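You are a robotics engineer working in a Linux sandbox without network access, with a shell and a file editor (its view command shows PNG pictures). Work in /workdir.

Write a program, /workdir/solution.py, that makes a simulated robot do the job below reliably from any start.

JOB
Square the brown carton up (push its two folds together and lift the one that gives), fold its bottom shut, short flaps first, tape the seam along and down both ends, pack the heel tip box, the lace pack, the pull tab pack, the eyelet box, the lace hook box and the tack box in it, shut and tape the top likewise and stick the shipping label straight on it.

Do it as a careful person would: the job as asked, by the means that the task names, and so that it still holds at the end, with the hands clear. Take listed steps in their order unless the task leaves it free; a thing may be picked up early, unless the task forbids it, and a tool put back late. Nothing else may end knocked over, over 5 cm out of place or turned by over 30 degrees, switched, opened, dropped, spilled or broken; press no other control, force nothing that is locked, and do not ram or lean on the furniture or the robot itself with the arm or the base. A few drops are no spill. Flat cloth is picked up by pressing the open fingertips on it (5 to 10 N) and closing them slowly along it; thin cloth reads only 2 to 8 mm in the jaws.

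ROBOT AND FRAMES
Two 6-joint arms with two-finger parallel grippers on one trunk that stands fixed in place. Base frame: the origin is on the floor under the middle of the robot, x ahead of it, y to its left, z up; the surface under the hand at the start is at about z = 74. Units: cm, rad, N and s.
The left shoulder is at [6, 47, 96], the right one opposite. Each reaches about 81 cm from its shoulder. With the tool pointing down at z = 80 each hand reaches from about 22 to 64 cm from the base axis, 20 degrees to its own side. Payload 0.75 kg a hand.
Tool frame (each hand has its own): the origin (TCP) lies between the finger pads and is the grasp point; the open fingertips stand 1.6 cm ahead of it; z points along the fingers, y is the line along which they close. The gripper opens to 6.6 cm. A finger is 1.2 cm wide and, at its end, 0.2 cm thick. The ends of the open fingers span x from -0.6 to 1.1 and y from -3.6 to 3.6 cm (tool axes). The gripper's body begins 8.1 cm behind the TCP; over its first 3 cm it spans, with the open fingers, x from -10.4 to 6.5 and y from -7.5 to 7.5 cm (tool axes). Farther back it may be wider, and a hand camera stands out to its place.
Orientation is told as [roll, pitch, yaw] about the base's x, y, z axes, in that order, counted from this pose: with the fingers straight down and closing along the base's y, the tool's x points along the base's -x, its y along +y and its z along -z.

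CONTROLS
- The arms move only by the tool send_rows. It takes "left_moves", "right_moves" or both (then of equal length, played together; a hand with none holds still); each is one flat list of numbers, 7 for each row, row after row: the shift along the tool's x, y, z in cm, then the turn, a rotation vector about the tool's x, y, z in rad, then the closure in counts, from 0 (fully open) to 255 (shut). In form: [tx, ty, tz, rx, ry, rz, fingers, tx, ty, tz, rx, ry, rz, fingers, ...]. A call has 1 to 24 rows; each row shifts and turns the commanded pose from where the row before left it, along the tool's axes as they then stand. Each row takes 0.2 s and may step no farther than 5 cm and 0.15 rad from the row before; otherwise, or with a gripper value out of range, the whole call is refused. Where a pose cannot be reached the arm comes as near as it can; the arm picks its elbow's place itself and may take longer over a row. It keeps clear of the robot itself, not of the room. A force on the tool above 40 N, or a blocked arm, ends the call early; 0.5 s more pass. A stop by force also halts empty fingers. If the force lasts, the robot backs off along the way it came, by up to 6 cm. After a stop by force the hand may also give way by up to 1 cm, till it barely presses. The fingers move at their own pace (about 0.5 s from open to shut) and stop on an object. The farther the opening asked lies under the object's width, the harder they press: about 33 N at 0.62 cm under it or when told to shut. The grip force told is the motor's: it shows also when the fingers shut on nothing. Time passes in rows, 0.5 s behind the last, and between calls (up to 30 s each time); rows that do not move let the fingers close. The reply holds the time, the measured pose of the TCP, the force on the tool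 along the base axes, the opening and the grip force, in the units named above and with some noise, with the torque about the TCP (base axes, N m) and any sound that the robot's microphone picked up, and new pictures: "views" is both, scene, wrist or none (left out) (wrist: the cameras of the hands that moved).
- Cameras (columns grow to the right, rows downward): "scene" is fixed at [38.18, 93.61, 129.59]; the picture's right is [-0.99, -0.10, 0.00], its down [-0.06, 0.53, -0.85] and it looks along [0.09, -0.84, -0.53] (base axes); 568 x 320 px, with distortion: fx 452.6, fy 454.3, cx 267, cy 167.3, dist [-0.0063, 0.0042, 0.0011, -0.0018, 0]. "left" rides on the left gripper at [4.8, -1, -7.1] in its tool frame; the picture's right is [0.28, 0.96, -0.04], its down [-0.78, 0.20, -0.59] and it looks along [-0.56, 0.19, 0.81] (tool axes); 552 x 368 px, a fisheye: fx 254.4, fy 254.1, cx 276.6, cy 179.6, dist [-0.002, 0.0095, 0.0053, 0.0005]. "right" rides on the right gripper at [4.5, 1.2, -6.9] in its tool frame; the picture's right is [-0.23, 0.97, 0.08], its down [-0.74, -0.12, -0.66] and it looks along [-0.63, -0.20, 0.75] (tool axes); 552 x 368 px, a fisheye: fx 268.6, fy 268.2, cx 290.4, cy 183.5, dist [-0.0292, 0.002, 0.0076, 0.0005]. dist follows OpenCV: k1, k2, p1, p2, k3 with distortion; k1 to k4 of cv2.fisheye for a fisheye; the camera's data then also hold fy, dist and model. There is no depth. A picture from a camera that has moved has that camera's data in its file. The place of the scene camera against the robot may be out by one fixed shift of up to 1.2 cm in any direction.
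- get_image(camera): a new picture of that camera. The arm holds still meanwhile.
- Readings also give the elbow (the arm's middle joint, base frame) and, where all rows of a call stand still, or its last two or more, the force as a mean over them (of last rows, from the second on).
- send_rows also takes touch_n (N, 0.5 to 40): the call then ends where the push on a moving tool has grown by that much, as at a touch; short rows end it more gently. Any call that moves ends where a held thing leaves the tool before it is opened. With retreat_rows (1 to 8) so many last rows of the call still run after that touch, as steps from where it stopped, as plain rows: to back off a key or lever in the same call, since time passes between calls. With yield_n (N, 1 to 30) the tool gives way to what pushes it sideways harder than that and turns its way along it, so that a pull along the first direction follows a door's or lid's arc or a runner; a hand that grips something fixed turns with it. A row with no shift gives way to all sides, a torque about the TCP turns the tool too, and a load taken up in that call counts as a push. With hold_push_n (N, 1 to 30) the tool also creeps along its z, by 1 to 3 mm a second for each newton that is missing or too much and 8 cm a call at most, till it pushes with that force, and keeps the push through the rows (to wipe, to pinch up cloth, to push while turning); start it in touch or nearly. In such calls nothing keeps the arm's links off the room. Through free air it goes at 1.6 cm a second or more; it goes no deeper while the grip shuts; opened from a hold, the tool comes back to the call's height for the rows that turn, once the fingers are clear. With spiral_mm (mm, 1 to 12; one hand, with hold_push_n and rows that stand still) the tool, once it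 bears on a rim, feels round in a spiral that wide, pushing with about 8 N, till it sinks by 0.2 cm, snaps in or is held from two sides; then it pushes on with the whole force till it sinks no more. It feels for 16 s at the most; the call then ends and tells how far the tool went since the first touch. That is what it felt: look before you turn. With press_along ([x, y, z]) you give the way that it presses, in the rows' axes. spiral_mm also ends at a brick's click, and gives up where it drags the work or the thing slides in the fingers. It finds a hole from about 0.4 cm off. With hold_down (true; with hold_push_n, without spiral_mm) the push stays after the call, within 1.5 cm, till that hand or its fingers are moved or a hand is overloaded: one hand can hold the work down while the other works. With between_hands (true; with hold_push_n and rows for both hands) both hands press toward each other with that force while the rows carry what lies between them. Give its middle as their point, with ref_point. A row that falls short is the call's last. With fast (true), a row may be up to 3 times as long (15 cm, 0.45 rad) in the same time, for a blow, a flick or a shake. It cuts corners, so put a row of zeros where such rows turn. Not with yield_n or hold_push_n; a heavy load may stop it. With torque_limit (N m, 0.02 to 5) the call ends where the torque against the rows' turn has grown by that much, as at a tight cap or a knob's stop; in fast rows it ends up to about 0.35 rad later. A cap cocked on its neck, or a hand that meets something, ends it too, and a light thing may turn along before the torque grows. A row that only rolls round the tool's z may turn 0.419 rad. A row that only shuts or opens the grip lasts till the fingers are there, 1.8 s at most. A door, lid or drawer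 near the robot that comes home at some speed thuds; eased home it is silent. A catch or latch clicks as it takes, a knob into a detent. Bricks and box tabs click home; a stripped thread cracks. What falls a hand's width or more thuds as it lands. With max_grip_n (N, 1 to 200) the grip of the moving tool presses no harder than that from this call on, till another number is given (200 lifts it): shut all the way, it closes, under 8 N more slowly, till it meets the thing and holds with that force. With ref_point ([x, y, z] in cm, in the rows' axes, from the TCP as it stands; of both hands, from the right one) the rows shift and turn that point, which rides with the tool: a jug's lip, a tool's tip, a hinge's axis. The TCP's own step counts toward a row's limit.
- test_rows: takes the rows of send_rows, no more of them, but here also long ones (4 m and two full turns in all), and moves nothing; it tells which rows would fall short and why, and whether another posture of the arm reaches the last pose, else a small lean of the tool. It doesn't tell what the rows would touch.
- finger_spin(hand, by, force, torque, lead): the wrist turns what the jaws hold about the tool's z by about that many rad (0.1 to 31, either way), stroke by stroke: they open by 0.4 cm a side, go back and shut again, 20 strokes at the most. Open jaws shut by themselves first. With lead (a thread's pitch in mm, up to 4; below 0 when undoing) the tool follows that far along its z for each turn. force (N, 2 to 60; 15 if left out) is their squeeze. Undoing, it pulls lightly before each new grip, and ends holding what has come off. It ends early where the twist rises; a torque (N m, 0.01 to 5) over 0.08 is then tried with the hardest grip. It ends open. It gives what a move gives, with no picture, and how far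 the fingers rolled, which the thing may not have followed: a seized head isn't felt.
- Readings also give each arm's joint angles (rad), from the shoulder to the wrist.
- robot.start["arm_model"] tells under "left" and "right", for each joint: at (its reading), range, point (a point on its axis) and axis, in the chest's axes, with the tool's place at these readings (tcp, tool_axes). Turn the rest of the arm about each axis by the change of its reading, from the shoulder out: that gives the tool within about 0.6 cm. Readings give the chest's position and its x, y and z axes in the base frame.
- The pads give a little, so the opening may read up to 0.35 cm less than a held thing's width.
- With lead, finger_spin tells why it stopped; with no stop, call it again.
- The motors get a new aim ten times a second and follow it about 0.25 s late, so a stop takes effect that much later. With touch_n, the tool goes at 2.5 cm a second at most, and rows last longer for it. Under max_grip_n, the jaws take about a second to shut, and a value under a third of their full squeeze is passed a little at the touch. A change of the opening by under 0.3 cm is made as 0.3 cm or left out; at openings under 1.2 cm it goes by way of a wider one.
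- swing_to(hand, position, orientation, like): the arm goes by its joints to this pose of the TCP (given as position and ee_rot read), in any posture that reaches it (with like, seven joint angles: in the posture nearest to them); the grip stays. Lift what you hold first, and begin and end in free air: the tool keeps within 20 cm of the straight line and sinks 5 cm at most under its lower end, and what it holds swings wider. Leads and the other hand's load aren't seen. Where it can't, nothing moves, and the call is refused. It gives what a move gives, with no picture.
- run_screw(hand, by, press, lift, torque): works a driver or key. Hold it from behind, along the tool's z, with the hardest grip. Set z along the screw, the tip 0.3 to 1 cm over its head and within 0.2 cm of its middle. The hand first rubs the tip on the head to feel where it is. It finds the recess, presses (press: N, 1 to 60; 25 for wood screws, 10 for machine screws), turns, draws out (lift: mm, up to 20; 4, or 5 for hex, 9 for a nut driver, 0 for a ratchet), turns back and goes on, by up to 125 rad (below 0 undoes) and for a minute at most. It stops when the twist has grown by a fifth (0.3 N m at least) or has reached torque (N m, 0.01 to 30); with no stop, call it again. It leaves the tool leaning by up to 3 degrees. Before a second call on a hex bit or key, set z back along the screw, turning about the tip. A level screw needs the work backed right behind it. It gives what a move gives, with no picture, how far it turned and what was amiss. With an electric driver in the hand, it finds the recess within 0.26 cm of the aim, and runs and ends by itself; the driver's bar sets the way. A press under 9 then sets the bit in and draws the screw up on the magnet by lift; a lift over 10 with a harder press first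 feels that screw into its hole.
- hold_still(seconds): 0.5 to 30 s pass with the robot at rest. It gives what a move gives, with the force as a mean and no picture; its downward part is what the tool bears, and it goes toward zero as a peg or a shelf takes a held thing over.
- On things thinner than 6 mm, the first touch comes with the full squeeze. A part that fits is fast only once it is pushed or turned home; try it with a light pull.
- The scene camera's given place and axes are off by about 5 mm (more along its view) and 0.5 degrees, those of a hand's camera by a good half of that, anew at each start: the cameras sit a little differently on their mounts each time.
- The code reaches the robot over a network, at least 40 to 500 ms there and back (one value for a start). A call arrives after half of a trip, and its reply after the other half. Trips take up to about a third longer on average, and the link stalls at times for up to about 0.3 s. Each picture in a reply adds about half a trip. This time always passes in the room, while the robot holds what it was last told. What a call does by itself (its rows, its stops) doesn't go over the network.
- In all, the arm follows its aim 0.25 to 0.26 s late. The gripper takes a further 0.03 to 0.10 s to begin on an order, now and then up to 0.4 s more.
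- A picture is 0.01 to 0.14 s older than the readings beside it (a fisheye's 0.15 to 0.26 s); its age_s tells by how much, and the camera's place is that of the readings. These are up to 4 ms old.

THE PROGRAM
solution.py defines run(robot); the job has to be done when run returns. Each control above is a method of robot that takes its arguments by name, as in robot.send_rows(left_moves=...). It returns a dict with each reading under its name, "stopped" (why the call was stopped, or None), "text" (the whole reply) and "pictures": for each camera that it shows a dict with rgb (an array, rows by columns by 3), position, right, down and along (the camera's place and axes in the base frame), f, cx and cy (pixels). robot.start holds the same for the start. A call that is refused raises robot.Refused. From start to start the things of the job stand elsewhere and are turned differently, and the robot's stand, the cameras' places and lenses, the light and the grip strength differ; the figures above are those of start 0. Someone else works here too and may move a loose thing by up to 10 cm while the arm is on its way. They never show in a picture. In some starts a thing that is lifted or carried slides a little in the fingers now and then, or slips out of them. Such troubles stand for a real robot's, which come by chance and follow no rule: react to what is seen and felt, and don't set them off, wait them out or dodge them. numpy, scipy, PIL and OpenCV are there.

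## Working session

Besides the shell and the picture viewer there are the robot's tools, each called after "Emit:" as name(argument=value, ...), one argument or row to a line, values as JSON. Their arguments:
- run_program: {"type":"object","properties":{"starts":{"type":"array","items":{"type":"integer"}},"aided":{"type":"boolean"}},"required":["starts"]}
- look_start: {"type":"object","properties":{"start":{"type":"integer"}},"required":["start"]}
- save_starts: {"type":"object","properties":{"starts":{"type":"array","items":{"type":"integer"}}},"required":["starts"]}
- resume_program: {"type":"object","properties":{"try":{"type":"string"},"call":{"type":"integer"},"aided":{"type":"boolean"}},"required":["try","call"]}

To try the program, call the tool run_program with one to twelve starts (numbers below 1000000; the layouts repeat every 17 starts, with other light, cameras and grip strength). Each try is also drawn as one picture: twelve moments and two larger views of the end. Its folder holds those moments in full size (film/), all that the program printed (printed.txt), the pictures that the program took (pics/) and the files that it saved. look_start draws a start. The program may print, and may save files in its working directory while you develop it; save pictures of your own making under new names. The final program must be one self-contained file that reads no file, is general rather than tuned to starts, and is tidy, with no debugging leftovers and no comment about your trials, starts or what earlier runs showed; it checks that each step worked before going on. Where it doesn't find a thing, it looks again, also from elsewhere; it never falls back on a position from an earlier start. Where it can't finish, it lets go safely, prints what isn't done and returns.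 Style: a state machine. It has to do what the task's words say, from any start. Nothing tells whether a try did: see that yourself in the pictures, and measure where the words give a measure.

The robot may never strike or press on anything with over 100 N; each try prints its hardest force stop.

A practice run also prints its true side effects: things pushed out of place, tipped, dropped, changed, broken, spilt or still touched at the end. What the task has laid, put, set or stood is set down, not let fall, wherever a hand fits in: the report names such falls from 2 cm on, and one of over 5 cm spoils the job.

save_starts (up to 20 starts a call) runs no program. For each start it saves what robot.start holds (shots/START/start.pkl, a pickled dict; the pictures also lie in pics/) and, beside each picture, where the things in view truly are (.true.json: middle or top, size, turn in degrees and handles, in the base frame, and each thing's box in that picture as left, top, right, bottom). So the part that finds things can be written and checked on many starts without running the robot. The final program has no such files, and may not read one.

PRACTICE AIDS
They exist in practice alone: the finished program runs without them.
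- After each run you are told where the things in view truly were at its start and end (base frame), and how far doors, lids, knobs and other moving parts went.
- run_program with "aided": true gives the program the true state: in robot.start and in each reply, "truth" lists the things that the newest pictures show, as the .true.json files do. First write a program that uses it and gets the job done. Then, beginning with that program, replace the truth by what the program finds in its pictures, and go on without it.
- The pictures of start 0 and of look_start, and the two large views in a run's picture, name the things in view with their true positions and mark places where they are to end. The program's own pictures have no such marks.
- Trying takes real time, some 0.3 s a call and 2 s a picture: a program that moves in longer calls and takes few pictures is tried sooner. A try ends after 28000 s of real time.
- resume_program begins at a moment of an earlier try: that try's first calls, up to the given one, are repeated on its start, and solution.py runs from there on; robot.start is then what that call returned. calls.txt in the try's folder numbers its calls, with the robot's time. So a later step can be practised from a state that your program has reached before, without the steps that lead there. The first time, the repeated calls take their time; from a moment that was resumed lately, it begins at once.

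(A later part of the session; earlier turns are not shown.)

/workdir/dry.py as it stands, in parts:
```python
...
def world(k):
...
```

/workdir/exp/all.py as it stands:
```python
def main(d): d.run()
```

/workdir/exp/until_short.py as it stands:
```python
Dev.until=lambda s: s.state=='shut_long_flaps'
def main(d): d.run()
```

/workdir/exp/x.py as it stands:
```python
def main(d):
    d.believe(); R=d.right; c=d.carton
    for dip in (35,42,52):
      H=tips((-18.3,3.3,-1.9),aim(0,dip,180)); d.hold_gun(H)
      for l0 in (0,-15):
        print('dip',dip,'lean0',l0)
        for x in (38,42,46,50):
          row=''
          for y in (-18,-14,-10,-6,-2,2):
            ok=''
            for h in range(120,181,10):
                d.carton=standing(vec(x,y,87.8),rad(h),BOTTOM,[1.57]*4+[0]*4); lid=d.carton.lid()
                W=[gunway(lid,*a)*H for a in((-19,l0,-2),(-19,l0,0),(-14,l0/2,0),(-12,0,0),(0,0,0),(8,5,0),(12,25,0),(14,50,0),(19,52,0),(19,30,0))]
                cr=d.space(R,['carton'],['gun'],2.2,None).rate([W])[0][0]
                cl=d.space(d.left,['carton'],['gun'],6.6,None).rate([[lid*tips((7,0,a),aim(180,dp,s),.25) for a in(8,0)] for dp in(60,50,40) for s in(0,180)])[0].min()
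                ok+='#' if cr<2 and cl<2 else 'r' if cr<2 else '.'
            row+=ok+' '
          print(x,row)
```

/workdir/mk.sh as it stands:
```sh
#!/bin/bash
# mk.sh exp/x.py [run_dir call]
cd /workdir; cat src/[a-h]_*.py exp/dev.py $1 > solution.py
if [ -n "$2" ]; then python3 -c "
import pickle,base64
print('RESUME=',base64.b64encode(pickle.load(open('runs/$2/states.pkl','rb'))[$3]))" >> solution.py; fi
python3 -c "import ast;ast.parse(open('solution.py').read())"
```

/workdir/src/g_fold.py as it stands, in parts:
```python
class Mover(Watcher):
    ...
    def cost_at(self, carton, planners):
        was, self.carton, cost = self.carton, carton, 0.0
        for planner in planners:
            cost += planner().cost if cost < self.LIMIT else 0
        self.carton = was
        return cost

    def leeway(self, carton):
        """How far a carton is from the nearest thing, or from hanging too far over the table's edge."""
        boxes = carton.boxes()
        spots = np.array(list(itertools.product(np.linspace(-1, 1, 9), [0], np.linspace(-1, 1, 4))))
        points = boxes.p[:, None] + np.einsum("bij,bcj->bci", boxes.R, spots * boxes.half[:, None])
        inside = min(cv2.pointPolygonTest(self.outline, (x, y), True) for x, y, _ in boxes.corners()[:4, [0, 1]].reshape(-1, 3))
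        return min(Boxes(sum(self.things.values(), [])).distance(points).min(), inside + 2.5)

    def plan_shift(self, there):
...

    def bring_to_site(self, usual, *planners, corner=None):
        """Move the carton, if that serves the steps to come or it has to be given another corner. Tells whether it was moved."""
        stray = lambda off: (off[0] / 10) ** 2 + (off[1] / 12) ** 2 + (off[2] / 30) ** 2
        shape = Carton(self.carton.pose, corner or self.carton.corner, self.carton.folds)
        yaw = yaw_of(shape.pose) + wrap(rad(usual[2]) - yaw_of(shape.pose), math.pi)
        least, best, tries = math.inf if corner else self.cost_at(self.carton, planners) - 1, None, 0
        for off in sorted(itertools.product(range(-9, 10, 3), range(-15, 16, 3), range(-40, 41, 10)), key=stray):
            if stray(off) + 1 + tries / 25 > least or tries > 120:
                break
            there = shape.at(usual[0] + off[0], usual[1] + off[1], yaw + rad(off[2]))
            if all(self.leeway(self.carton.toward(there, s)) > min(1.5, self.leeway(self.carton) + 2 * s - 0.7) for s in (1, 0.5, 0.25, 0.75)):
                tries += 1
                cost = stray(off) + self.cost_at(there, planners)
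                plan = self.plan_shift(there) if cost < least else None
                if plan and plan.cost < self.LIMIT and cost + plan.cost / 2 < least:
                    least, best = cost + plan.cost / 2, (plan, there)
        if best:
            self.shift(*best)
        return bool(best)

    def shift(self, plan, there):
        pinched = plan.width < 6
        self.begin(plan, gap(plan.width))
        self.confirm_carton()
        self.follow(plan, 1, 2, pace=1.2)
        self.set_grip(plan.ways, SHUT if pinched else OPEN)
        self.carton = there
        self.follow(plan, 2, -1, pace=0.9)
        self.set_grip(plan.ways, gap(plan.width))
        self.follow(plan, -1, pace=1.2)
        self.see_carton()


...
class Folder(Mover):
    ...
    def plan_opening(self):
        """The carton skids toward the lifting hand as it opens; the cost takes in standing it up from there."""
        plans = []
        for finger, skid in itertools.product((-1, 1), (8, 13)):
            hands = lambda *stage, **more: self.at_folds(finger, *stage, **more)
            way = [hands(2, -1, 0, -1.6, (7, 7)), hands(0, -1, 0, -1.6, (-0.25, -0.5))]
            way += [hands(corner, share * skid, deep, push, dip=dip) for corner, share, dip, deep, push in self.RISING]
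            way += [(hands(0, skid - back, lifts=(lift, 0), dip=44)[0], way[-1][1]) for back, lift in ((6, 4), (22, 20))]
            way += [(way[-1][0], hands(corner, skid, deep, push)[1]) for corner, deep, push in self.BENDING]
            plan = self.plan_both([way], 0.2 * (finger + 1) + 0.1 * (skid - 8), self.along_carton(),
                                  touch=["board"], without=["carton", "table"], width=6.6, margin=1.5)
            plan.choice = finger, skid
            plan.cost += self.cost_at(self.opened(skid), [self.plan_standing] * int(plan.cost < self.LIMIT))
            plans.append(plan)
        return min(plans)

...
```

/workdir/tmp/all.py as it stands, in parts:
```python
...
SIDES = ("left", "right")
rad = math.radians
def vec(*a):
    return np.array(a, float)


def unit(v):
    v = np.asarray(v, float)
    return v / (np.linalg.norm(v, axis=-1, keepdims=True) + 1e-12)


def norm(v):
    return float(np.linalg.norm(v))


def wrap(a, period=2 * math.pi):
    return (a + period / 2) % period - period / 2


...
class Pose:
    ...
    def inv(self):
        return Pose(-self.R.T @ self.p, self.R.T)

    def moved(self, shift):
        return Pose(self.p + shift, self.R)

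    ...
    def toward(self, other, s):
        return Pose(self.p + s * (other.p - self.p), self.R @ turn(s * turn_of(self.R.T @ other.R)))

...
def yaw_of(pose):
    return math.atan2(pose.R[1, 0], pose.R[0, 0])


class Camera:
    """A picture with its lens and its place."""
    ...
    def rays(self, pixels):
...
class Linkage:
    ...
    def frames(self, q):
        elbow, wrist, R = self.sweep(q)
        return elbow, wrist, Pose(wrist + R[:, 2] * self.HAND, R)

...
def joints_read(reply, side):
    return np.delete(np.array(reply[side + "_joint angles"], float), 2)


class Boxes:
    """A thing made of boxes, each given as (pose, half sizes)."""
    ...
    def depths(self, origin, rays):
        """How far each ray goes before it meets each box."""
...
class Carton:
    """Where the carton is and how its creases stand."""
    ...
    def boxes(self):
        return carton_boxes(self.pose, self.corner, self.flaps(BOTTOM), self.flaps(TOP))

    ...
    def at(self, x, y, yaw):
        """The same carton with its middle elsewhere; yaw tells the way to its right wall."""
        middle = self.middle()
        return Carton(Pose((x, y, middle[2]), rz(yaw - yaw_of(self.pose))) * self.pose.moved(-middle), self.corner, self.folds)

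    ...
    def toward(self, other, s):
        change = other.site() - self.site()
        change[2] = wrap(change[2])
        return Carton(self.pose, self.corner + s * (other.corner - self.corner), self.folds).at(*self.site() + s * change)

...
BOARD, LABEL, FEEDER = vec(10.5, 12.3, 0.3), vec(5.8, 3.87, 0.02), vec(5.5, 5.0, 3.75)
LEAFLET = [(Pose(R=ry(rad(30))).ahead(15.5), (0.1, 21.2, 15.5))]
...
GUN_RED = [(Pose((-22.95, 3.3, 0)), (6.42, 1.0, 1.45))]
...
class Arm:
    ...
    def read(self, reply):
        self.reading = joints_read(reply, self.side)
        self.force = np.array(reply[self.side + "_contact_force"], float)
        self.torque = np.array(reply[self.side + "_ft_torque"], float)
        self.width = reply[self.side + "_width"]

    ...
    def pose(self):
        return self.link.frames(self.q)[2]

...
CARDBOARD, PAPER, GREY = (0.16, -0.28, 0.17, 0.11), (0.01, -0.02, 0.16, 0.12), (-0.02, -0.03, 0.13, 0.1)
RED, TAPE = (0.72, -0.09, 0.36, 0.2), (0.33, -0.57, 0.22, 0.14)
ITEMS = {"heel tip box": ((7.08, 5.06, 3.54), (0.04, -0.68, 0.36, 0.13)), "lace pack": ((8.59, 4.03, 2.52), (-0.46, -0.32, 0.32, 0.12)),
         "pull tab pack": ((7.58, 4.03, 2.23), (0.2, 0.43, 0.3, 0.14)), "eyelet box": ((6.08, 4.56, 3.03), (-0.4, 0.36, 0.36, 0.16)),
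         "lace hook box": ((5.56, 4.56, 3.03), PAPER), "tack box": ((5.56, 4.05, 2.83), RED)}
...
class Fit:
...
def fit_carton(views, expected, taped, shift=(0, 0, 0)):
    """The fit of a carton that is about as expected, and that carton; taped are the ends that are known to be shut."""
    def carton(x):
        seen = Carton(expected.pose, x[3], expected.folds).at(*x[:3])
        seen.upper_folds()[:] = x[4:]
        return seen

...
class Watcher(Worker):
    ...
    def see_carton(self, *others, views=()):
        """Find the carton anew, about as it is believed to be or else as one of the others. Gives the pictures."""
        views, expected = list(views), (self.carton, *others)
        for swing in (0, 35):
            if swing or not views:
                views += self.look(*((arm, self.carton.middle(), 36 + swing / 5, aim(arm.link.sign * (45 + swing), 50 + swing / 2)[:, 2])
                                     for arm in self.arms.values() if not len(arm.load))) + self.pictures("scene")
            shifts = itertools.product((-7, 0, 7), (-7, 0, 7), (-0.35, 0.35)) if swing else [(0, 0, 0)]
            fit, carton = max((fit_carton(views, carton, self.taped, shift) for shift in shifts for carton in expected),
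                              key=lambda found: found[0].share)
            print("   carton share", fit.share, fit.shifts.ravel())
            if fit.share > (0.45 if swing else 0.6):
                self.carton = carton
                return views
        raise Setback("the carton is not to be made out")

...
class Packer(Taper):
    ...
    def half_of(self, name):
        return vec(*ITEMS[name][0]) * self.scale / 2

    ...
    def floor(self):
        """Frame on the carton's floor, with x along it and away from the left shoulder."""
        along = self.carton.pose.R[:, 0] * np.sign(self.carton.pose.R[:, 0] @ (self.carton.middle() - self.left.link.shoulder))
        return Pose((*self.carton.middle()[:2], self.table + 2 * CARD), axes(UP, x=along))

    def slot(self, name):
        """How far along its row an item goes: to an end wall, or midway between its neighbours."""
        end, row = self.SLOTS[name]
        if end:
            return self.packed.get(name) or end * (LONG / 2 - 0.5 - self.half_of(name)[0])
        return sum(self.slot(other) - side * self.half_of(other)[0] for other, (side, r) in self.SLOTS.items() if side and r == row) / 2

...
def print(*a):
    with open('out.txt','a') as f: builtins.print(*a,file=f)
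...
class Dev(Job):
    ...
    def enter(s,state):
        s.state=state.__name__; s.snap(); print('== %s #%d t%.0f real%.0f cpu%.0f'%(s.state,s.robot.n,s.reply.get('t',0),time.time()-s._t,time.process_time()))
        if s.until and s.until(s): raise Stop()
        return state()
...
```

View /workdir/tmp/m.png

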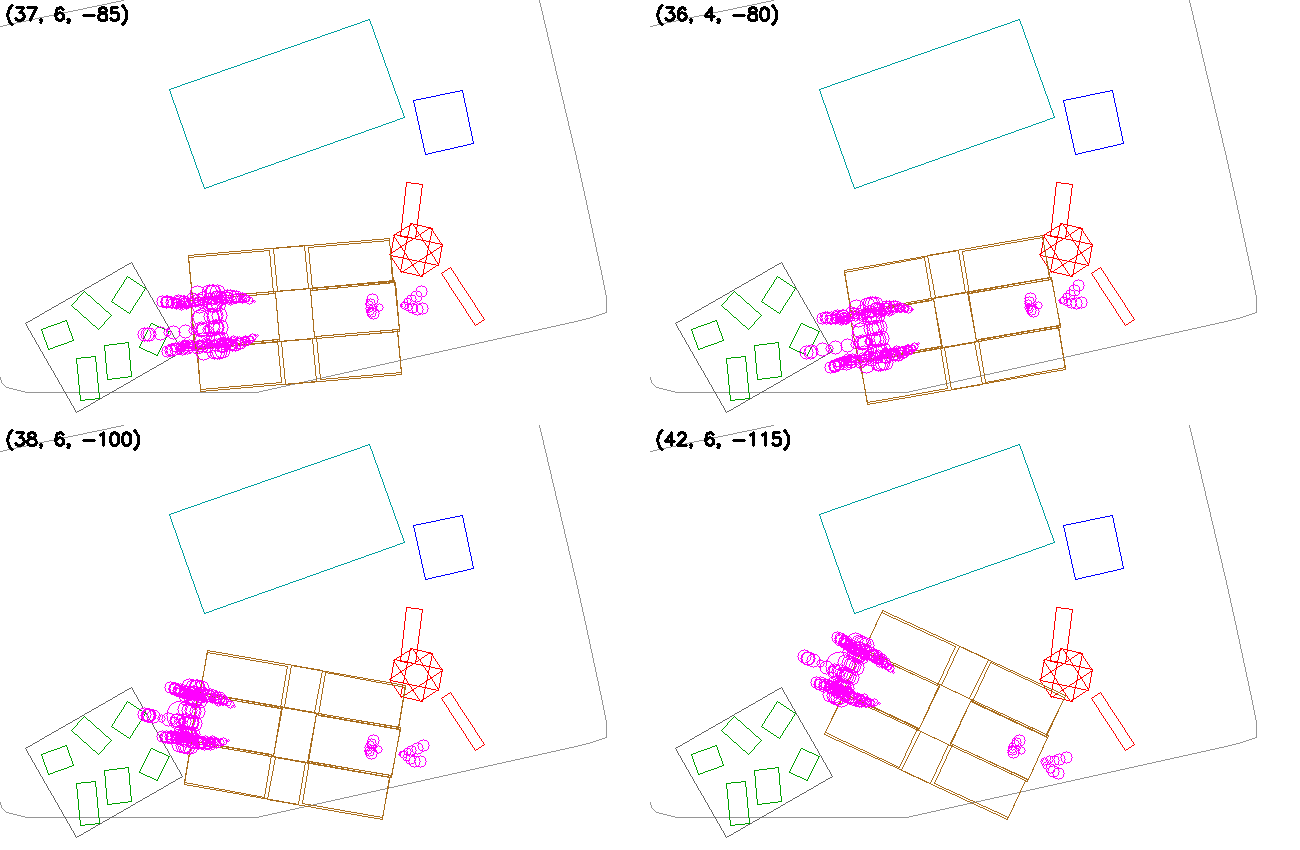

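```bash
cd /workdir && python3 - <<'E'
s=open('src/g_fold.py').read()
a=s.index('    def bring_to_site'); b=s.index('    def shift(self')
s=s[:a]+'''    def bring_to_site(self, usual, *planners, corner=None):
        """Move the carton, if that serves the steps to come or it has to be given another corner. Tells whether it was moved."""
        here, shape = self.carton, Carton(self.carton.pose, corner or self.carton.corner, self.carton.folds)
        middle, spread = vec(*usual[:2], yaw_of(here.pose) + wrap(rad(usual[2]) - yaw_of(here.pose), math.pi)), vec(10, 12, 0.5)
        strays = np.random.default_rng(0).uniform(-1.7, 1.7, (5000, 3))
        least, best, tried = math.inf if corner else self.cost_at(here, planners) - 1, None, np.full((1, 3), 9.0)
        needed = min(0.3, self.leeway(here) - 0.5)
        for spacing, stray in itertools.product((0.6, 0.3, 0.1), [np.zeros(3)] + sorted(strays, key=norm)):
            if stray @ stray + 0.7 + len(tried) / 25 > least or len(tried) > 200 or np.linalg.norm(tried - stray, axis=1).min() < spacing:
                continue
            there = shape.at(*middle + stray * spread)
            if self.leeway(there) > 0.5 and all(self.leeway(here.toward(there, s)) > needed for s in (0.5, 0.25, 0.75)):
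                tried = np.vstack([tried, stray])
                cost = stray @ stray + max(2 - self.leeway(there), 0) ** 2 + self.cost_at(there, planners)
                plan = self.plan_shift(there) if cost < least else None
                if plan and plan.cost < self.LIMIT and cost + plan.cost / 2 < least:
                    least, best = cost + plan.cost / 2, (plan, there)
        print("   site", len(tried), least)
        if best:
            self.shift(*best)
        return bool(best)

'''+s[b:]
s=s.replace("((6, 4), (22, 20))","((4, 6), (22, 20))")
open('src/g_fold.py','w').write(s)
E
cat > dryall.sh <<'E'
#!/bin/bash
cd /workdir; python3 dry.py 0 1 2 3 4 5 6 7 8 > tmp/dry_a.txt 2>&1 & python3 dry.py 9 10 11 12 13 14 15 16 > tmp/dry_b.txt 2>&1; wait; cat tmp/dry_a.txt tmp/dry_b.txt | grep -E "####|!!|finish|Error|cost ([4-9]|[0-9][0-9])\." | cut -c1-160
E
chmod +x dryall.sh; time ./dryall.sh
```

```text
#### layout 0
== finish #215 t701 real25 cpu25
#### layout 1
!! #37 shut_long_flaps the hands have no room to work [('shut_long_flaps', 1921), ('fold_long', 1520), ('begin', 2054), ('begin', 1087)]
#### layout 2
== finish #223 t713 real24 cpu64
#### layout 3
== finish #213 t693 real20 cpu85
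#### layout 4
!! #48 tape the hands have no room to work [('tape', 1926), ('take_gun', 1595), ('begin', 2054), ('begin', 1087)]
#### layout 5
== finish #223 t734 real25 cpu120
#### layout 6
   #80 begin turn_over cost 5.8 choice 3 ['l', 'r']
== finish #213 t695 real24 cpu144
#### layout 7
== finish #241 t774 real40 cpu183
#### layout 8
   #199 begin take_label cost 28.5 choice 5 ['r']
!! #199 stick_label the hands have no room to work [('stick_label', 1953), ('take_label', 1800), ('begin', 2054), ('begin', 1087)]
#### layout 9
== finish #216 t704 real29 cpu29
#### layout 10
   #78 begin turn_over cost 7.8 choice 3 ['l', 'r']
== finish #223 t732 real59 cpu88
#### layout 11
== finish #227 t729 real26 cpu114
#### layout 12
   #197 begin take_label cost 5.5 choice 7 ['r']
== finish #217 t703 real32 cpu146
#### layout 13
   #114 begin pack_item cost 4.6 choice 68 ['l']
== finish #221 t721 real33 cpu179
#### layout 14
   #106 begin pack_item cost 4.0 choice 68 ['l']
   #115 begin pack_item cost 11.6 choice 90 ['l']
== finish #224 t722 real33 cpu212
#### layout 15
== finish #212 t695 real23 cpu235
#### layout 16
!! #48 tape the hands have no room to work [('tape', 1926), ('take_gun', 1595), ('begin', 2054), ('begin', 1087)]
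real	4m5.128s
user	7m30.903s
sys	0m0.769s
```

```bash
cd /workdir && ./mk.sh exp/until_short.py
```

```text
(no output)
```

Emit:
run_program(
  starts=[0,2,10],
  aided=true,
)

```text
start 0: the program ran to its end; ended at 0 s after 0 calls; force stops 0; side effects: none; picture: runs/072_start0/film.png
truly, at the start (base frame, cm): brown carton middle [41.6, 9.6, 74.2], turned -88.0 degrees; heel tip box middle [66.9, 41.7, 76.5], turned 143.0 degrees; brown carton inside top [37.1, 9.5, 82.9], turned -88.0 degrees; lace pack middle [59.4, 33.4, 75.9], turned 64.0 degrees; pull tab pack middle [72.6, 34.2, 75.8], turned 44.0 degrees; eyelet box middle [52.0, 36.4, 76.2], turned 74.0 degrees; lace hook box middle [63.9, 26.4, 76.2], turned 145.0 degrees; tack box middle [59.4, 44.3, 76.1], turned 78.0 degrees; shipping label middle [62.0, -42.8, 81.6], turned -89.0 degrees; brown carton back bottom flap middle [32.7, -7.7, 75.2], turned to 0.0 degrees (shut 90.0, open 0.0); brown carton front bottom flap middle [32.2, 9.3, 74.2], turned to 0.0 degrees (shut 90.0, open 0.0); brown carton left bottom flap middle [32.5, 12.8, 74.9], turned to 0.0 degrees (shut 90.0, open 0.0); brown carton back wall middle [42.1, -7.4, 75.2], turned to 178.0 degrees (shut 90.0, open 0.0); brown carton left wall middle [41.5, 13.1, 74.9], turned to 2.0 degrees (shut 90.0, open 0.0); brown carton back top flap middle [51.5, -7.1, 75.2], turned to 0.0 degrees (shut 90.0, open 0.0); brown carton front top flap middle [51.0, 9.9, 74.2], turned to 0.0 degrees (shut 90.0, open 0.0)
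truly, at the end (base frame, cm): brown carton middle [41.6, 9.6, 74.2], turned -88.0 degrees; heel tip box middle [66.9, 41.7, 76.5], turned 143.0 degrees; brown carton inside top [37.1, 9.5, 82.9], turned -88.0 degrees; lace pack middle [59.4, 33.4, 75.9], turned 64.0 degrees; pull tab pack middle [72.6, 34.2, 75.8], turned 44.0 degrees; eyelet box middle [52.0, 36.4, 76.2], turned 74.0 degrees; lace hook box middle [63.9, 26.4, 76.2], turned 145.0 degrees; tack box middle [59.4, 44.3, 76.1], turned 78.0 degrees; shipping label middle [62.0, -42.8, 81.6], turned -89.0 degrees; brown carton back bottom flap middle [32.7, -7.7, 75.2], turned to 0.0 degrees (shut 90.0, open 0.0); brown carton front bottom flap middle [32.2, 9.3, 74.2], turned to 0.0 degrees (shut 90.0, open 0.0); brown carton left bottom flap middle [32.5, 12.8, 74.9], turned to 0.0 degrees (shut 90.0, open 0.0); brown carton back wall middle [42.1, -7.4, 75.2], turned to 178.0 degrees (shut 90.0, open 0.0); brown carton left wall middle [41.5, 13.1, 74.9], turned to 2.0 degrees (shut 90.0, open 0.0); brown carton back top flap middle [51.5, -7.1, 75.2], turned to 0.0 degrees (shut 90.0, open 0.0); brown carton front top flap middle [51.0, 9.9, 74.2], turned to 0.0 degrees (shut 90.0, open 0.0)
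truly, parts that move: brown carton back bottom flap turns from 90 (shut) to 0 (open) degrees: 0 at the start, 0 to 0 on the way, 0 at the end; brown carton front bottom flap turns from 90 (shut) to 0 (open) degrees: 0 at the start, 0 to 0 on the way, 0 at the end; brown carton left bottom flap turns from 90 (shut) to 0 (open) degrees: 0 at the start, 0 to 0 on the way, 0 at the end; brown carton back wall turns from 90 (shut) to 0 (open) degrees: 178 at the start, 178 to 178 on the way, 178 at the end; brown carton left wall turns from 90 (shut) to 0 (open) degrees: 2 at the start, 2 to 2 on the way, 2 at the end; brown carton back top flap turns from 90 (shut) to 0 (open) degrees: 0 at the start, 0 to 0 on the way, 0 at the end; brown carton front top flap turns from 90 (shut) to 0 (open) degrees: 0 at the start, 0 to 0 on the way, 0 at the end

start 2: the program ran to its end; ended at 0 s after 0 calls; force stops 0; side effects: none; picture: runs/072_start2/film.png
truly, at the start (base frame, cm): brown carton middle [41.2, 12.5, 74.2], turned -68.0 degrees; heel tip box middle [36.2, 32.2, 76.4], turned -55.0 degrees; brown carton inside top [37.1, 10.8, 82.9], turned -68.0 degrees; lace pack middle [32.8, 41.7, 75.8], turned -18.0 degrees; pull tab pack middle [27.6, 29.2, 75.7], turned 12.0 degrees; eyelet box middle [26.4, 37.2, 76.1], turned 135.0 degrees; lace hook box middle [42.3, 42.5, 76.1], turned 169.0 degrees; tack box middle [44.7, 34.8, 76.0], turned 39.0 degrees; shipping label middle [71.9, -32.7, 81.6], turned -95.0 degrees; brown carton front bottom flap middle [32.5, 9.0, 74.2], turned to 0.0 degrees (shut 90.0, open 0.0); brown carton left bottom flap middle [31.5, 12.4, 74.9], turned to 0.0 degrees (shut 90.0, open 0.0); brown carton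 back bottom flap middle [38.9, -6.8, 75.2], turned to 0.0 degrees (shut 90.0, open 0.0); brown carton left wall middle [39.9, 15.7, 74.9], turned to 2.0 degrees (shut 90.0, open 0.0); brown carton right bottom flap middle [40.6, -9.9, 74.5], turned to -0.0 degrees (shut 90.0, open 0.0); brown carton back wall middle [47.6, -3.2, 75.2], turned to 178.0 degrees (shut 90.0, open 0.0); brown carton right wall middle [48.9, -6.5, 74.5], turned to 2.0 degrees (shut 90.0, open 0.0)
truly, at the end (base frame, cm): brown carton middle [41.2, 12.5, 74.2], turned -68.0 degrees; heel tip box middle [36.2, 32.2, 76.4], turned -55.0 degrees; brown carton inside top [37.1, 10.8, 82.9], turned -68.0 degrees; lace pack middle [32.8, 41.7, 75.8], turned -18.0 degrees; pull tab pack middle [27.6, 29.2, 75.7], turned 12.0 degrees; eyelet box middle [26.4, 37.2, 76.1], turned 135.0 degrees; lace hook box middle [42.3, 42.5, 76.1], turned 169.0 degrees; tack box middle [44.7, 34.8, 76.0], turned 39.0 degrees; shipping label middle [71.9, -32.7, 81.6], turned -95.0 degrees; brown carton front bottom flap middle [32.5, 9.0, 74.2], turned to 0.0 degrees (shut 90.0, open 0.0); brown carton left bottom flap middle [31.5, 12.4, 74.9], turned to 0.0 degrees (shut 90.0, open 0.0); brown carton back bottom flap middle [38.9, -6.8, 75.2], turned to 0.0 degrees (shut 90.0, open 0.0); brown carton left wall middle [39.9, 15.7, 74.9], turned to 2.0 degrees (shut 90.0, open 0.0); brown carton right bottom flap middle [40.6, -9.9, 74.5], turned to -0.0 degrees (shut 90.0, open 0.0); brown carton back wall middle [47.6, -3.2, 75.2], turned to 178.0 degrees (shut 90.0, open 0.0); brown carton right wall middle [48.9, -6.5, 74.5], turned to 2.0 degrees (shut 90.0, open 0.0)
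truly, parts that move: brown carton front bottom flap turns from 90 (shut) to 0 (open) degrees: 0 at the start, 0 to 0 on the way, 0 at the end; brown carton left bottom flap turns from 90 (shut) to 0 (open) degrees: 0 at the start, 0 to 0 on the way, 0 at the end; brown carton back bottom flap turns from 90 (shut) to 0 (open) degrees: 0 at the start, 0 to 0 on the way, 0 at the end; brown carton left wall turns from 90 (shut) to 0 (open) degrees: 2 at the start, 2 to 2 on the way, 2 at the end; brown carton right bottom flap turns from 90 (shut) to 0 (open) degrees: -0 at the start, -0 to -0 on the way, -0 at the end; brown carton back wall turns from 90 (shut) to 0 (open) degrees: 178 at the start, 178 to 178 on the way, 178 at the end; brown carton right wall turns from 90 (shut) to 0 (open) degrees: 2 at the start, 2 to 2 on the way, 2 at the end

start 10: the program ran to its end; ended at 0 s after 0 calls; force stops 0; side effects: none; picture: runs/072_start10/film.png
truly, at the start (base frame, cm): brown carton middle [43.0, -0.9, 74.6], turned -78.0 degrees; heel tip box middle [44.1, 29.1, 76.8], turned -49.0 degrees; brown carton inside top [38.7, -1.8, 83.2], turned -78.0 degrees; lace pack middle [33.4, 27.9, 76.2], turned -41.0 degrees; pull tab pack middle [42.2, 20.2, 76.0], turned -22.0 degrees; eyelet box middle [33.3, 20.7, 76.5], turned -24.0 degrees; lace hook box middle [32.5, 36.3, 76.5], turned -107.0 degrees; tack box middle [43.2, 37.4, 76.4], turned 39.0 degrees; shipping label middle [76.2, -33.3, 81.9], turned -100.0 degrees; spares board middle [38.4, 28.5, 74.7], turned -174.0 degrees; brown carton left bottom flap middle [33.5, 0.7, 75.2], turned to 0.0 degrees (shut 90.0, open 0.0); brown carton front bottom flap middle [33.8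, -2.9, 74.6], turned to 0.0 degrees (shut 90.0, open 0.0); brown carton left wall middle [42.3, 2.5, 75.2], turned to 2.0 degrees (shut 90.0, open 0.0); brown carton left top flap middle [51.1, 4.4, 75.2], turned to 0.0 degrees (shut 90.0, open 0.0); brown carton back bottom flap middle [37.4, -19.5, 75.5], turned to 0.0 degrees (shut 90.0, open 0.0); brown carton right bottom flap middle [38.5, -22.8, 74.9], turned to -0.0 degrees (shut 90.0, open 0.0)
truly, at the end (base frame, cm): brown carton middle [43.0, -0.9, 74.6], turned -78.0 degrees; heel tip box middle [44.1, 29.1, 76.8], turned -49.0 degrees; brown carton inside top [38.7, -1.8, 83.2], turned -78.0 degrees; lace pack middle [33.4, 27.9, 76.2], turned -41.0 degrees; pull tab pack middle [42.2, 20.2, 76.0], turned -22.0 degrees; eyelet box middle [33.3, 20.7, 76.5], turned -24.0 degrees; lace hook box middle [32.5, 36.3, 76.5], turned -107.0 degrees; tack box middle [43.2, 37.4, 76.4], turned 39.0 degrees; shipping label middle [76.2, -33.3, 81.9], turned -100.0 degrees; spares board middle [38.4, 28.5, 74.7], turned -174.0 degrees; brown carton left bottom flap middle [33.5, 0.7, 75.2], turned to 0.0 degrees (shut 90.0, open 0.0); brown carton front bottom flap middle [33.8, -2.9, 74.6], turned to 0.0 degrees (shut 90.0, open 0.0); brown carton left wall middle [42.3, 2.5, 75.2], turned to 2.0 degrees (shut 90.0, open 0.0); brown carton left top flap middle [51.1, 4.4, 75.2], turned to 0.0 degrees (shut 90.0, open 0.0); brown carton back bottom flap middle [37.4, -19.5, 75.5], turned to 0.0 degrees (shut 90.0, open 0.0); brown carton right bottom flap middle [38.5, -22.8, 74.9], turned to -0.0 degrees (shut 90.0, open 0.0)
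truly, parts that move: brown carton left bottom flap turns from 90 (shut) to 0 (open) degrees: 0 at the start, 0 to 0 on the way, 0 at the end; brown carton front bottom flap turns from 90 (shut) to 0 (open) degrees: 0 at the start, 0 to 0 on the way, 0 at the end; brown carton left wall turns from 90 (shut) to 0 (open) degrees: 2 at the start, 2 to 2 on the way, 2 at the end; brown carton left top flap turns from 90 (shut) to 0 (open) degrees: 0 at the start, 0 to 0 on the way, 0 at the end; brown carton back bottom flap turns from 90 (shut) to 0 (open) degrees: 0 at the start, 0 to 0 on the way, 0 at the end; brown carton right bottom flap turns from 90 (shut) to 0 (open) degrees: -0 at the start, -0 to -0 on the way, -0 at the end
```

```bash
cd /workdir && cat runs/072_start0/out.txt
```

```text
== survey #0 t0 real0 cpu0
FAIL TypeError('<lambda>() takes 1 positional argument but 2 were given') [('main', 2130), ('run', 1991), ('enter', 2049)]
END #0 t0 real0
```

```bash
cd /workdir && sed -i 's/if s.until and s.until(s): raise Stop()/if s.until and s.until(): raise Stop()/' exp/dev.py && cat > wet.py <<'E'
"""wet.py layout : solution.py as built, with crude pictures of what is believed; catches plain errors"""
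import sys,os
sys.path.insert(0,'/workdir'); import dry; from dry import *
k=int(sys.argv[1]) if sys.argv[1:] else 0
W=world(k); G={'__name__':'sol'}; exec(compile(open('/workdir/solution.py').read().split('\nRESUME=')[0],'/workdir/solution.py','exec'),G); G['print']=print
start=pickle.load(open('/workdir/shots/%s/start.pkl'%max(k,1),'rb')); JOB=[]
init=G['Body'].__init__
def grab(s,r): JOB.append(s); init(s,r)
G['Body'].__init__=grab
col=lambda t,g=130:(lambda e:np.clip(g*(e-0.09*e.max())/0.9,0,255))(np.exp((t[0],0,t[1])))
MOUNT={c:W.arms[c].link.frames(joints_read(start,c))[2].inv()*Camera(start['pictures'][c]).pose for c in SIDES}
def picture(c):
    D=JOB[0]; d=dict(start['pictures'][c]); cam=Camera(d)
    if c in SIDES: cam.pose=D.arms[c].link.frames(D.arms[c].reading)[2]*MOUNT[c]; d.update(position=cam.pose.p,right=cam.pose.R[:,0],down=cam.pose.R[:,1],along=cam.pose.R[:,2])
    gun=D.right.pose*D.grasp.inv() if D.grasp else W.gun
    O=[([(Pose((68,0,W.table-2)),(45,65,2))],(70,110,140)),((D.carton or W.carton).boxes().parts,col(CARDBOARD)),(W.things['board'],col(GREY,170)),([(gun*p,h) for p,h in GUN_RED],col(RED,70)),(W.things['feeder'],(40,40,40)),([(D.label or W.label,LABEL)],(250,250,250)),([(W.things['leaflet'][0][0]*Pose((-3,0,0)),LEAFLET[0][1])],(220,220,220))]
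    for n in ITEMS:
        h=W.half_of(n); inside='gun' in D.things and 'unknown' not in D.things and n not in D.things and not D.carried
        O.append(([(D.floor()*Pose((D.slot(n),3.8*D.SLOTS[n][1],h[2])),h)] if inside else W.things[n],(255,255,255) if 'hook' in n else col(ITEMS[n][1],100)))
    B=Boxes(sum((list(o[0]) for o in O),[])); C=np.array([o[1] for o in O for _ in o[0]],float)
    uv=np.mgrid[:cam.h:2,:cam.w:2][::-1].reshape(2,-1).T+.5; rays=cam.rays(uv); dep=B.depths(cam.pose.p,rays); i=dep.argmin(0); z=np.minimum(dep.min(0),999)
    loc=np.einsum('nij,ni->nj',B.R[i],cam.pose.p+rays*z[:,None]-B.p[i])/B.half[i]; f=np.abs(loc).argmax(1); n=B.R[i,:,f]*np.sign(loc[np.arange(len(f)),f])[:,None]
    im=C[i]*(0.7+0.33*n@unit((.3,.4,1)))[:,None]; im[z>900]=(60,70,80)
    d['rgb']=cv2.resize(np.uint8(np.clip(im,0,255)).reshape(cam.h//2,cam.w//2,3),(cam.w,cam.h)); return d
class Fake:
    class Refused(Exception): pass
    start=start
    def __getattr__(s,name):
        def call(**kw):
            D=JOB[0]; r=dict(D.reply); r.update(stopped=None,text='snap',pictures={},truth=None); r['t']+=0.8+kw.get('seconds',0)+max(len(kw.get(a+'_moves',())) for a in SIDES)/35
            names=[f.name for f in traceback.extract_stack()]
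            if 'run_tape' not in names: r['text']=''
            if name=='get_image': r['pictures']={kw['camera']:picture(kw['camera'])}
            for side,a in D.arms.items():
                r[side+'_joint angles']=list(np.insert(a.goal_q-a.offsets,2,0)); r[side+'_width']=round(max(6.6*(1-a.grip/255),2*(side=='right' and 'tape' in names),4.5*(side=='left' and 'pack_item' in names)),2)
                if 'open_up' in names and 'travel' not in names: r[side+'_joint angles'][0]-=0.02
            return r
        return call
G['run'](Fake())
E
./mk.sh exp/all.py; time python3 wet.py 0 2>&1 | cut -c1-200 | grep -v -E "meant|seen |begin|site|shift" | head -70
```

```text
== survey #0 t0 real0 cpu1
   calibrated 0.89766955 0.9886578449905482 [41.65  9.62 -1.54 74.02] [-0.04  0.01 -0.03 -0.01 -0.   -0.02] [-0.02  0.07 -0.08 -0.03 -0.   -0.04]
== take_stock #58 t134 real6 cpu9
   search spares board 0.6270627062706271 [62.66 35.83 74.94]
   search tape gun 0.9912280701754386 [ 52.87 -40.15  76.92]
   search shipping label 0.9053030303030303 [ 62.09 -42.83  81.63]
   search heel tip box 0.96 [66.9  41.72 74.74]
   search lace pack 0.957983193277311 [59.38 33.42 74.72]
   search pull tab pack 0.9392523364485982 [72.56 34.22 74.76]
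   search eyelet box 0.9484536082474226 [52.02 36.42 74.69]
   search lace hook box 0.8663366336633663 [63.9  26.42 74.73]
   search tack box 0.9438775510204082 [59.4  44.31 74.74]
== square_up #65 t148 real10 cpu15
   confirm carton 0.9308176100628931 149
   pinch -0.4999999999999858 1.4549628170456166
   given 1.4555245955302207
   carton share 0.9290780141843972 [ 0.23 -0.09 -0.15  0.46  0.13  0.11]
== stand #84 t189 real11 cpu17
   confirm carton 0.9067796610169492 108
   carton share 0.9442724458204335 [ 0.18  0.29  0.11 -0.13  0.52 -0.54]
== shut_short_flaps #97 t229 real14 cpu20
   confirm carton 0.8712871287128713 192
   carton share 0.9662921348314607 [0.33 0.12 0.26 0.02 0.27 0.07]
   confirm carton 0.9047619047619048 137
   carton share 0.9298507462686567 [ 0.02 -0.16 -0.17  0.27  0.46 -0.04]
== shut_long_flaps #119 t278 real20 cpu28
   confirm carton 0.8857142857142857 235
   carton share 0.9248466257668712 [ 0.22 -0.34 -0.07 -0.44  0.1  -0.07]
   confirm carton 0.9022988505747126 164
   carton share 0.8675078864353313 [-0.42 -0.15  0.35  0.75  0.27  0.4 ]
== tape #141 t324 real32 cpu40
   search tape gun 0.9172932330827067 [ 52.86 -40.14  76.99]
   confirm tape gun 0.921875 [ 0.02  0.01 -0.06] 0.0004526772376341054
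   grasp [ 41.04 -17.34  -1.92   0.02  -0.     0.  ] 0.9363057324840764
   TXT 156 snap
   TXT 157 snap
   TXT 158 snap
   confirm carton 0.8529411764705882 194
   TXT 160 snap
   TXT 161 snap
   TXT 162 snap
   TXT 163 snap
   TXT 164 snap
   TXT 165 snap
   TXT 166 snap
   TXT 167 snap
   TXT 168 snap
   TXT 169 snap
   TXT 170 snap
   TXT 171 snap
   TXT 172 snap
   TXT 173 snap
   carton share 0.8973799126637555 [-0.15  0.23  0.22 -0.17  0.38 -0.11]
   tape [0.0, 0.0, 0.0]
== turn #182 t443 real36 cpu45
   confirm carton 0.8876404494382022 79
   carton share 0.9220183486238532 [-0.03  0.14 -0.14  0.17  0.12  0.  ]
   confirm carton 0.8607594936708861 69
   carton share 0.851764705882353 [-0.48 -0.25 -0.39  0.63  0.1   0.01]
!! #207 turn the carton does not stand on its bottom [('turn', 1941), ('check', 1963)]
   #207 at l tip[ 29.   22.  101.3] e[0. 0. 0.] F[-1.  0.  0.] w6.6
   #207 at r tip[ 26.1  -0.3 101.9] e[0. 0. 0.] F[0. 0. 0.] w6.6
   carton share 0.9139784946236559 [-0.1   0.24  0.43  0.29  0.32  0.05]
== turn #215 t512 real41 cpu51
   confirm carton 0.84 90
   carton share 0.8505050505050505 [ 0.19  0.1  -0.18  0.12  0.3  -0.02]
== pack #227 t543 real44 cpu55
   search heel tip box 0.8888888888888888 [66.88 41.74 74.72]
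   pack heel tip box (-18, 0, 0) -20 0.2805513907509256 0.37332936836176345
   confirm heel tip box 0.8611111111111112 [ 0.01 -0.01 -0.15] -0.0014979727401294163
real	1m26.323s
user	1m38.607s
sys	0m3.606s
```

```bash
cd /workdir && python3 - <<'E'
s=open('src/f_work.py').read()
s=s.replace('''            fit, carton = max((fit_carton(views, carton, self.taped, shift) for shift in shifts for carton in expected),
                              key=lambda found: found[0].share)
''','''            fit, carton, _ = max(((*fit_carton(views, carton, self.taped, shift), carton in others) for shift in shifts for carton in expected),
                                 key=lambda found: found[0].share - 0.12 * found[2])
''')
open('src/f_work.py','w').write(s)
E
./mk.sh exp/all.py; time python3 wet.py 0 2>&1 | cut -c1-200 | grep -v -E "meant|seen |begin|site|shift|TXT|carton" | tail -42;  ./mk.sh exp/until_short.py
```

```text
== pack #207 t504 real42 cpu52
   search heel tip box 0.8611111111111112 [66.91 41.73 74.7 ]
   pack heel tip box (-18, 0, 0) -20 0.12266492573280793 0.2590733202074762
   confirm heel tip box 0.8611111111111112 [-0.02  0.   -0.15] -0.003897206992605984
   inside heel tip box 0.8717948717948718 [ 7.84  3.73 -0.  ] z[0. 0. 1.] x[-1. -0.  0.] 7.803898477399632
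== pack #223 t531 real45 cpu55
   search lace pack 0.8648648648648649 [59.41 33.42 74.68]
   pack lace pack (-18, 0, 0) -20 0.2936344615059353 0.08552676469500423
   confirm lace pack 0.8648648648648649 [-0.01  0.05 -0.19] -0.00015808851209286878
   inside lace pack 0.8837209302325582 [ 7.04 -3.9  -0.01] z[0. 0. 1.] x[-1.   -0.01  0.  ] 7.01560563853995
== pack #239 t558 real47 cpu58
   search pull tab pack 0.8717948717948718 [72.56 34.24 74.74]
   pack pull tab pack (-27, 180, -16) -24 3.0522172967627426 0.293695443353194
   confirm pull tab pack 0.8571428571428571 [ 0.08 -0.04 -0.18] -0.0027532411458209838
   inside pull tab pack 0.8461538461538461 [-7.51  3.75  0.01] z[0. 0. 1.] x[-1. -0.  0.] -7.542874358571923
== pack #256 t595 real50 cpu61
   search eyelet box 0.868421052631579 [52.   36.45 74.65]
   pack eyelet box (-18, 0, 0) -20 0.09910745704242549 0.22044470920743242
   confirm eyelet box 0.8387096774193549 [ 0.    0.02 -0.08] -0.002397630272982676
   inside eyelet box 0.8611111111111112 [-8.28 -3.8   0.01] z[0. 0. 1.] x[-1.  0.  0.] -8.325946715055052
== pack #273 t626 real53 cpu64
   search lace hook box 0.8333333333333334 [63.91 26.44 74.69]
   pack lace hook box (18, 180, 0) 12 0.17630117985645377 0.18407635303621644
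   confirm lace hook box 0.8513513513513513 [ 0.08 -0.   -0.13] -0.0020467043544893926
   inside lace hook box 0.8648648648648649 [ 0.36  3.85 -0.02] z[0. 0. 1.] x[-1. -0.  0.] 0.30009151795168654
== pack #290 t660 real55 cpu67
   search tack box 0.8275862068965517 [59.42 44.32 74.69]
   pack tack box (0, 180, 0) 0 0.05241405728700565 0.10006926400697827
   confirm tack box 0.8611111111111112 [ 0.01 -0.02 -0.12] 0.005475156667977377
   inside tack box 0.8055555555555556 [-1.23 -3.82 -0.02] z[0. 0. 1.] x[-1.    0.01  0.  ] -1.2735478573922028
== shut_short_flaps #306 t688 real58 cpu71
== shut_long_flaps #316 t718 real61 cpu74
== tape #352 t797 real77 cpu91
   search tape gun 0.9324324324324325 [ 52.88 -40.13  76.9 ]
   confirm tape gun 0.9230769230769231 [-0.    0.01  0.03] -0.0009682971046431343
   grasp [ 41.13 -17.35  -1.91   0.02  -0.     0.  ] 0.9363057324840764
   tape [0.0, 0.0, 0.0]
== stick_label #393 t912 real81 cpu96
   search shipping label 0.9056603773584906 [ 62.15 -42.85  81.64]
   confirm shipping label 0.8360655737704918 [0.04 0.02 0.01] -0.0011541681361521977
== finish #431 t1011 real84 cpu100
END #433 t1018 real84
real	1m24.735s
user	1m36.890s
sys	0m3.696s
```

Emit:
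run_program(
  starts=[0,2],
  aided=true,
)

```text
start 0: the program ran to its end; ended at 284 s after 123 calls; force stops 0; side effects: none; picture: runs/073_start0/film.png
truly, at the start (base frame, cm): brown carton middle [41.6, 9.6, 74.2], turned -88.0 degrees; heel tip box middle [66.9, 41.7, 76.5], turned 143.0 degrees; brown carton inside top [37.1, 9.5, 82.9], turned -88.0 degrees; lace pack middle [59.4, 33.4, 75.9], turned 64.0 degrees; pull tab pack middle [72.6, 34.2, 75.8], turned 44.0 degrees; eyelet box middle [52.0, 36.4, 76.2], turned 74.0 degrees; lace hook box middle [63.9, 26.4, 76.2], turned 145.0 degrees; tack box middle [59.4, 44.3, 76.1], turned 78.0 degrees; shipping label middle [62.0, -42.8, 81.6], turned -89.0 degrees; brown carton back bottom flap middle [32.7, -7.7, 75.2], turned to 0.0 degrees (shut 90.0, open 0.0); brown carton front bottom flap middle [32.2, 9.3, 74.2], turned to 0.0 degrees (shut 90.0, open 0.0); brown carton left bottom flap middle [32.5, 12.8, 74.9], turned to 0.0 degrees (shut 90.0, open 0.0); brown carton back wall middle [42.1, -7.4, 75.2], turned to 178.0 degrees (shut 90.0, open 0.0); brown carton left wall middle [41.5, 13.1, 74.9], turned to 2.0 degrees (shut 90.0, open 0.0); brown carton back top flap middle [51.5, -7.1, 75.2], turned to 0.0 degrees (shut 90.0, open 0.0); brown carton front top flap middle [51.0, 9.9, 74.2], turned to 0.0 degrees (shut 90.0, open 0.0)
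truly, at the end (base frame, cm): brown carton middle [28.7, 2.1, 87.7], turned -100.0 degrees; heel tip box middle [66.9, 41.7, 76.5], turned 143.0 degrees; brown carton inside top [37.3, 0.6, 92.1], turned -100.0 degrees; lace pack middle [59.4, 33.4, 75.9], turned 64.0 degrees; pull tab pack middle [72.6, 34.2, 75.8], turned 44.0 degrees; eyelet box middle [52.0, 36.4, 76.2], turned 74.0 degrees; lace hook box middle [63.9, 26.4, 76.2], turned 145.0 degrees; tack box middle [59.4, 44.3, 76.1], turned 78.0 degrees; shipping label middle [62.0, -42.8, 81.6], turned -89.0 degrees; brown carton front bottom flap middle [28.7, 2.1, 97.1], turned to 0.2 degrees (shut 90.0, open 0.0); brown carton left bottom flap middle [38.7, 8.6, 92.7], turned to 86.0 degrees (shut 90.0, open 0.0); brown carton right bottom flap middle [35.9, -6.9, 92.5], turned to 88.2 degrees (shut 90.0, open 0.0); brown carton left wall middle [39.4, 12.8, 87.7], turned to 91.2 degrees (shut 90.0, open 0.0); brown carton back bottom flap middle [45.9, -0.5, 97.1], turned to 0.0 degrees (shut 90.0, open 0.0); brown carton right wall middle [35.2, -11.2, 87.7], turned to 91.2 degrees (shut 90.0, open 0.0); brown carton back wall middle [45.9, -0.5, 87.7], turned to 88.8 degrees (shut 90.0, open 0.0)
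truly, parts that move: brown carton back bottom flap turns from 90 (shut) to 0 (open) degrees: 0 at the start, 0 to 0 on the way, 0 at the end; brown carton front bottom flap turns from 90 (shut) to 0 (open) degrees: 0 at the start, 0 to 0.2 on the way, 0.2 at the end; brown carton left bottom flap turns from 90 (shut) to 0 (open) degrees: 0 at the start, 0 to 142 on the way, 86 at the end; brown carton back wall turns from 90 (shut) to 0 (open) degrees: 178 at the start, 45 to 178 on the way, 88.8 at the end; brown carton left wall turns from 90 (shut) to 0 (open) degrees: 2 at the start, 2 to 135 on the way, 91.2 at the end; brown carton back top flap turns from 90 (shut) to 0 (open) degrees: 0 at the start, 0 to 0 on the way, -0 at the end; brown carton front top flap turns from 90 (shut) to 0 (open) degrees: 0 at the start, 0 to 0 on the way, 0 at the end; brown carton left top flap turns from 90 (shut) to 0 (open) degrees: 0 at the start, 0 to 0 on the way, -0 at the end

start 2: the program ran to its end; ended at 309 s after 138 calls; force stops 1, the hardest at 43 N; side effects: none; picture: runs/073_start2/film.png
truly, at the start (base frame, cm): brown carton middle [41.2, 12.5, 74.2], turned -68.0 degrees; heel tip box middle [36.2, 32.2, 76.4], turned -55.0 degrees; brown carton inside top [37.1, 10.8, 82.9], turned -68.0 degrees; lace pack middle [32.8, 41.7, 75.8], turned -18.0 degrees; pull tab pack middle [27.6, 29.2, 75.7], turned 12.0 degrees; eyelet box middle [26.4, 37.2, 76.1], turned 135.0 degrees; lace hook box middle [42.3, 42.5, 76.1], turned 169.0 degrees; tack box middle [44.7, 34.8, 76.0], turned 39.0 degrees; shipping label middle [71.9, -32.7, 81.6], turned -95.0 degrees; brown carton front bottom flap middle [32.5, 9.0, 74.2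], turned to 0.0 degrees (shut 90.0, open 0.0); brown carton left bottom flap middle [31.5, 12.4, 74.9], turned to 0.0 degrees (shut 90.0, open 0.0); brown carton back bottom flap middle [38.9, -6.8, 75.2], turned to 0.0 degrees (shut 90.0, open 0.0); brown carton left wall middle [39.9, 15.7, 74.9], turned to 2.0 degrees (shut 90.0, open 0.0); brown carton right bottom flap middle [40.6, -9.9, 74.5], turned to -0.0 degrees (shut 90.0, open 0.0); brown carton back wall middle [47.6, -3.2, 75.2], turned to 178.0 degrees (shut 90.0, open 0.0); brown carton right wall middle [48.9, -6.5, 74.5], turned to 2.0 degrees (shut 90.0, open 0.0)
truly, at the end (base frame, cm): heel tip box middle [36.2, 32.2, 76.4], turned -55.0 degrees; brown carton inside top [37.4, 8.1, 82.9], turned -94.0 degrees; lace pack middle [32.8, 41.7, 75.8], turned -18.0 degrees; pull tab pack middle [27.6, 29.2, 75.7], turned 12.0 degrees; eyelet box middle [26.4, 37.2, 76.1], turned 135.0 degrees; lace hook box middle [42.3, 42.5, 76.1], turned 169.0 degrees; tack box middle [44.7, 34.8, 76.0], turned 39.0 degrees; shipping label middle [71.9, -32.7, 81.6], turned -95.0 degrees; brown carton left bottom flap middle [33.1, 12.0, 75.6], turned to -0.3 degrees (shut 90.0, open 0.0); brown carton front bottom flap middle [32.5, 8.4, 74.3], turned to 0.8 degrees (shut 90.0, open 0.0); brown carton left wall middle [42.1, 11.3, 75.6], turned to 6.3 degrees (shut 90.0, open 0.0); brown carton back wall middle [40.7, -9.1, 76.5], turned to 173.7 degrees (shut 90.0, open 0.0); brown carton back bottom flap middle [31.3, -8.4, 76.5], turned to 0.3 degrees (shut 90.0, open 0.0); brown carton right wall middle [40.4, -12.7, 75.2], turned to 6.3 degrees (shut 90.0, open 0.0); brown carton right bottom flap middle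 [31.5, -12.0, 75.2], turned to 0.2 degrees (shut 90.0, open 0.0); brown carton back top flap middle [50.0, -9.7, 76.5], turned to 0.1 degrees (shut 90.0, open 0.0)
truly, parts that move: brown carton front bottom flap turns from 90 (shut) to 0 (open) degrees: 0 at the start, 0 to 0.8 on the way, 0.8 at the end; brown carton left bottom flap turns from 90 (shut) to 0 (open) degrees: 0 at the start, -0.3 to 0 on the way, -0.3 at the end; brown carton back bottom flap turns from 90 (shut) to 0 (open) degrees: 0 at the start, 0 to 0.4 on the way, 0.3 at the end; brown carton left wall turns from 90 (shut) to 0 (open) degrees: 2 at the start, 2 to 45 on the way, 6.3 at the end; brown carton right bottom flap turns from 90 (shut) to 0 (open) degrees: -0 at the start, -0.1 to 0.2 on the way, 0.2 at the end; brown carton back wall turns from 90 (shut) to 0 (open) degrees: 178 at the start, 135 to 178 on the way, 173.7 at the end; brown carton right wall turns from 90 (shut) to 0 (open) degrees: 2 at the start, 2 to 45 on the way, 6.3 at the end; brown carton left top flap turns from 90 (shut) to 0 (open) degrees: 0 at the start, -0.1 to 0 on the way, -0.1 at the end
```

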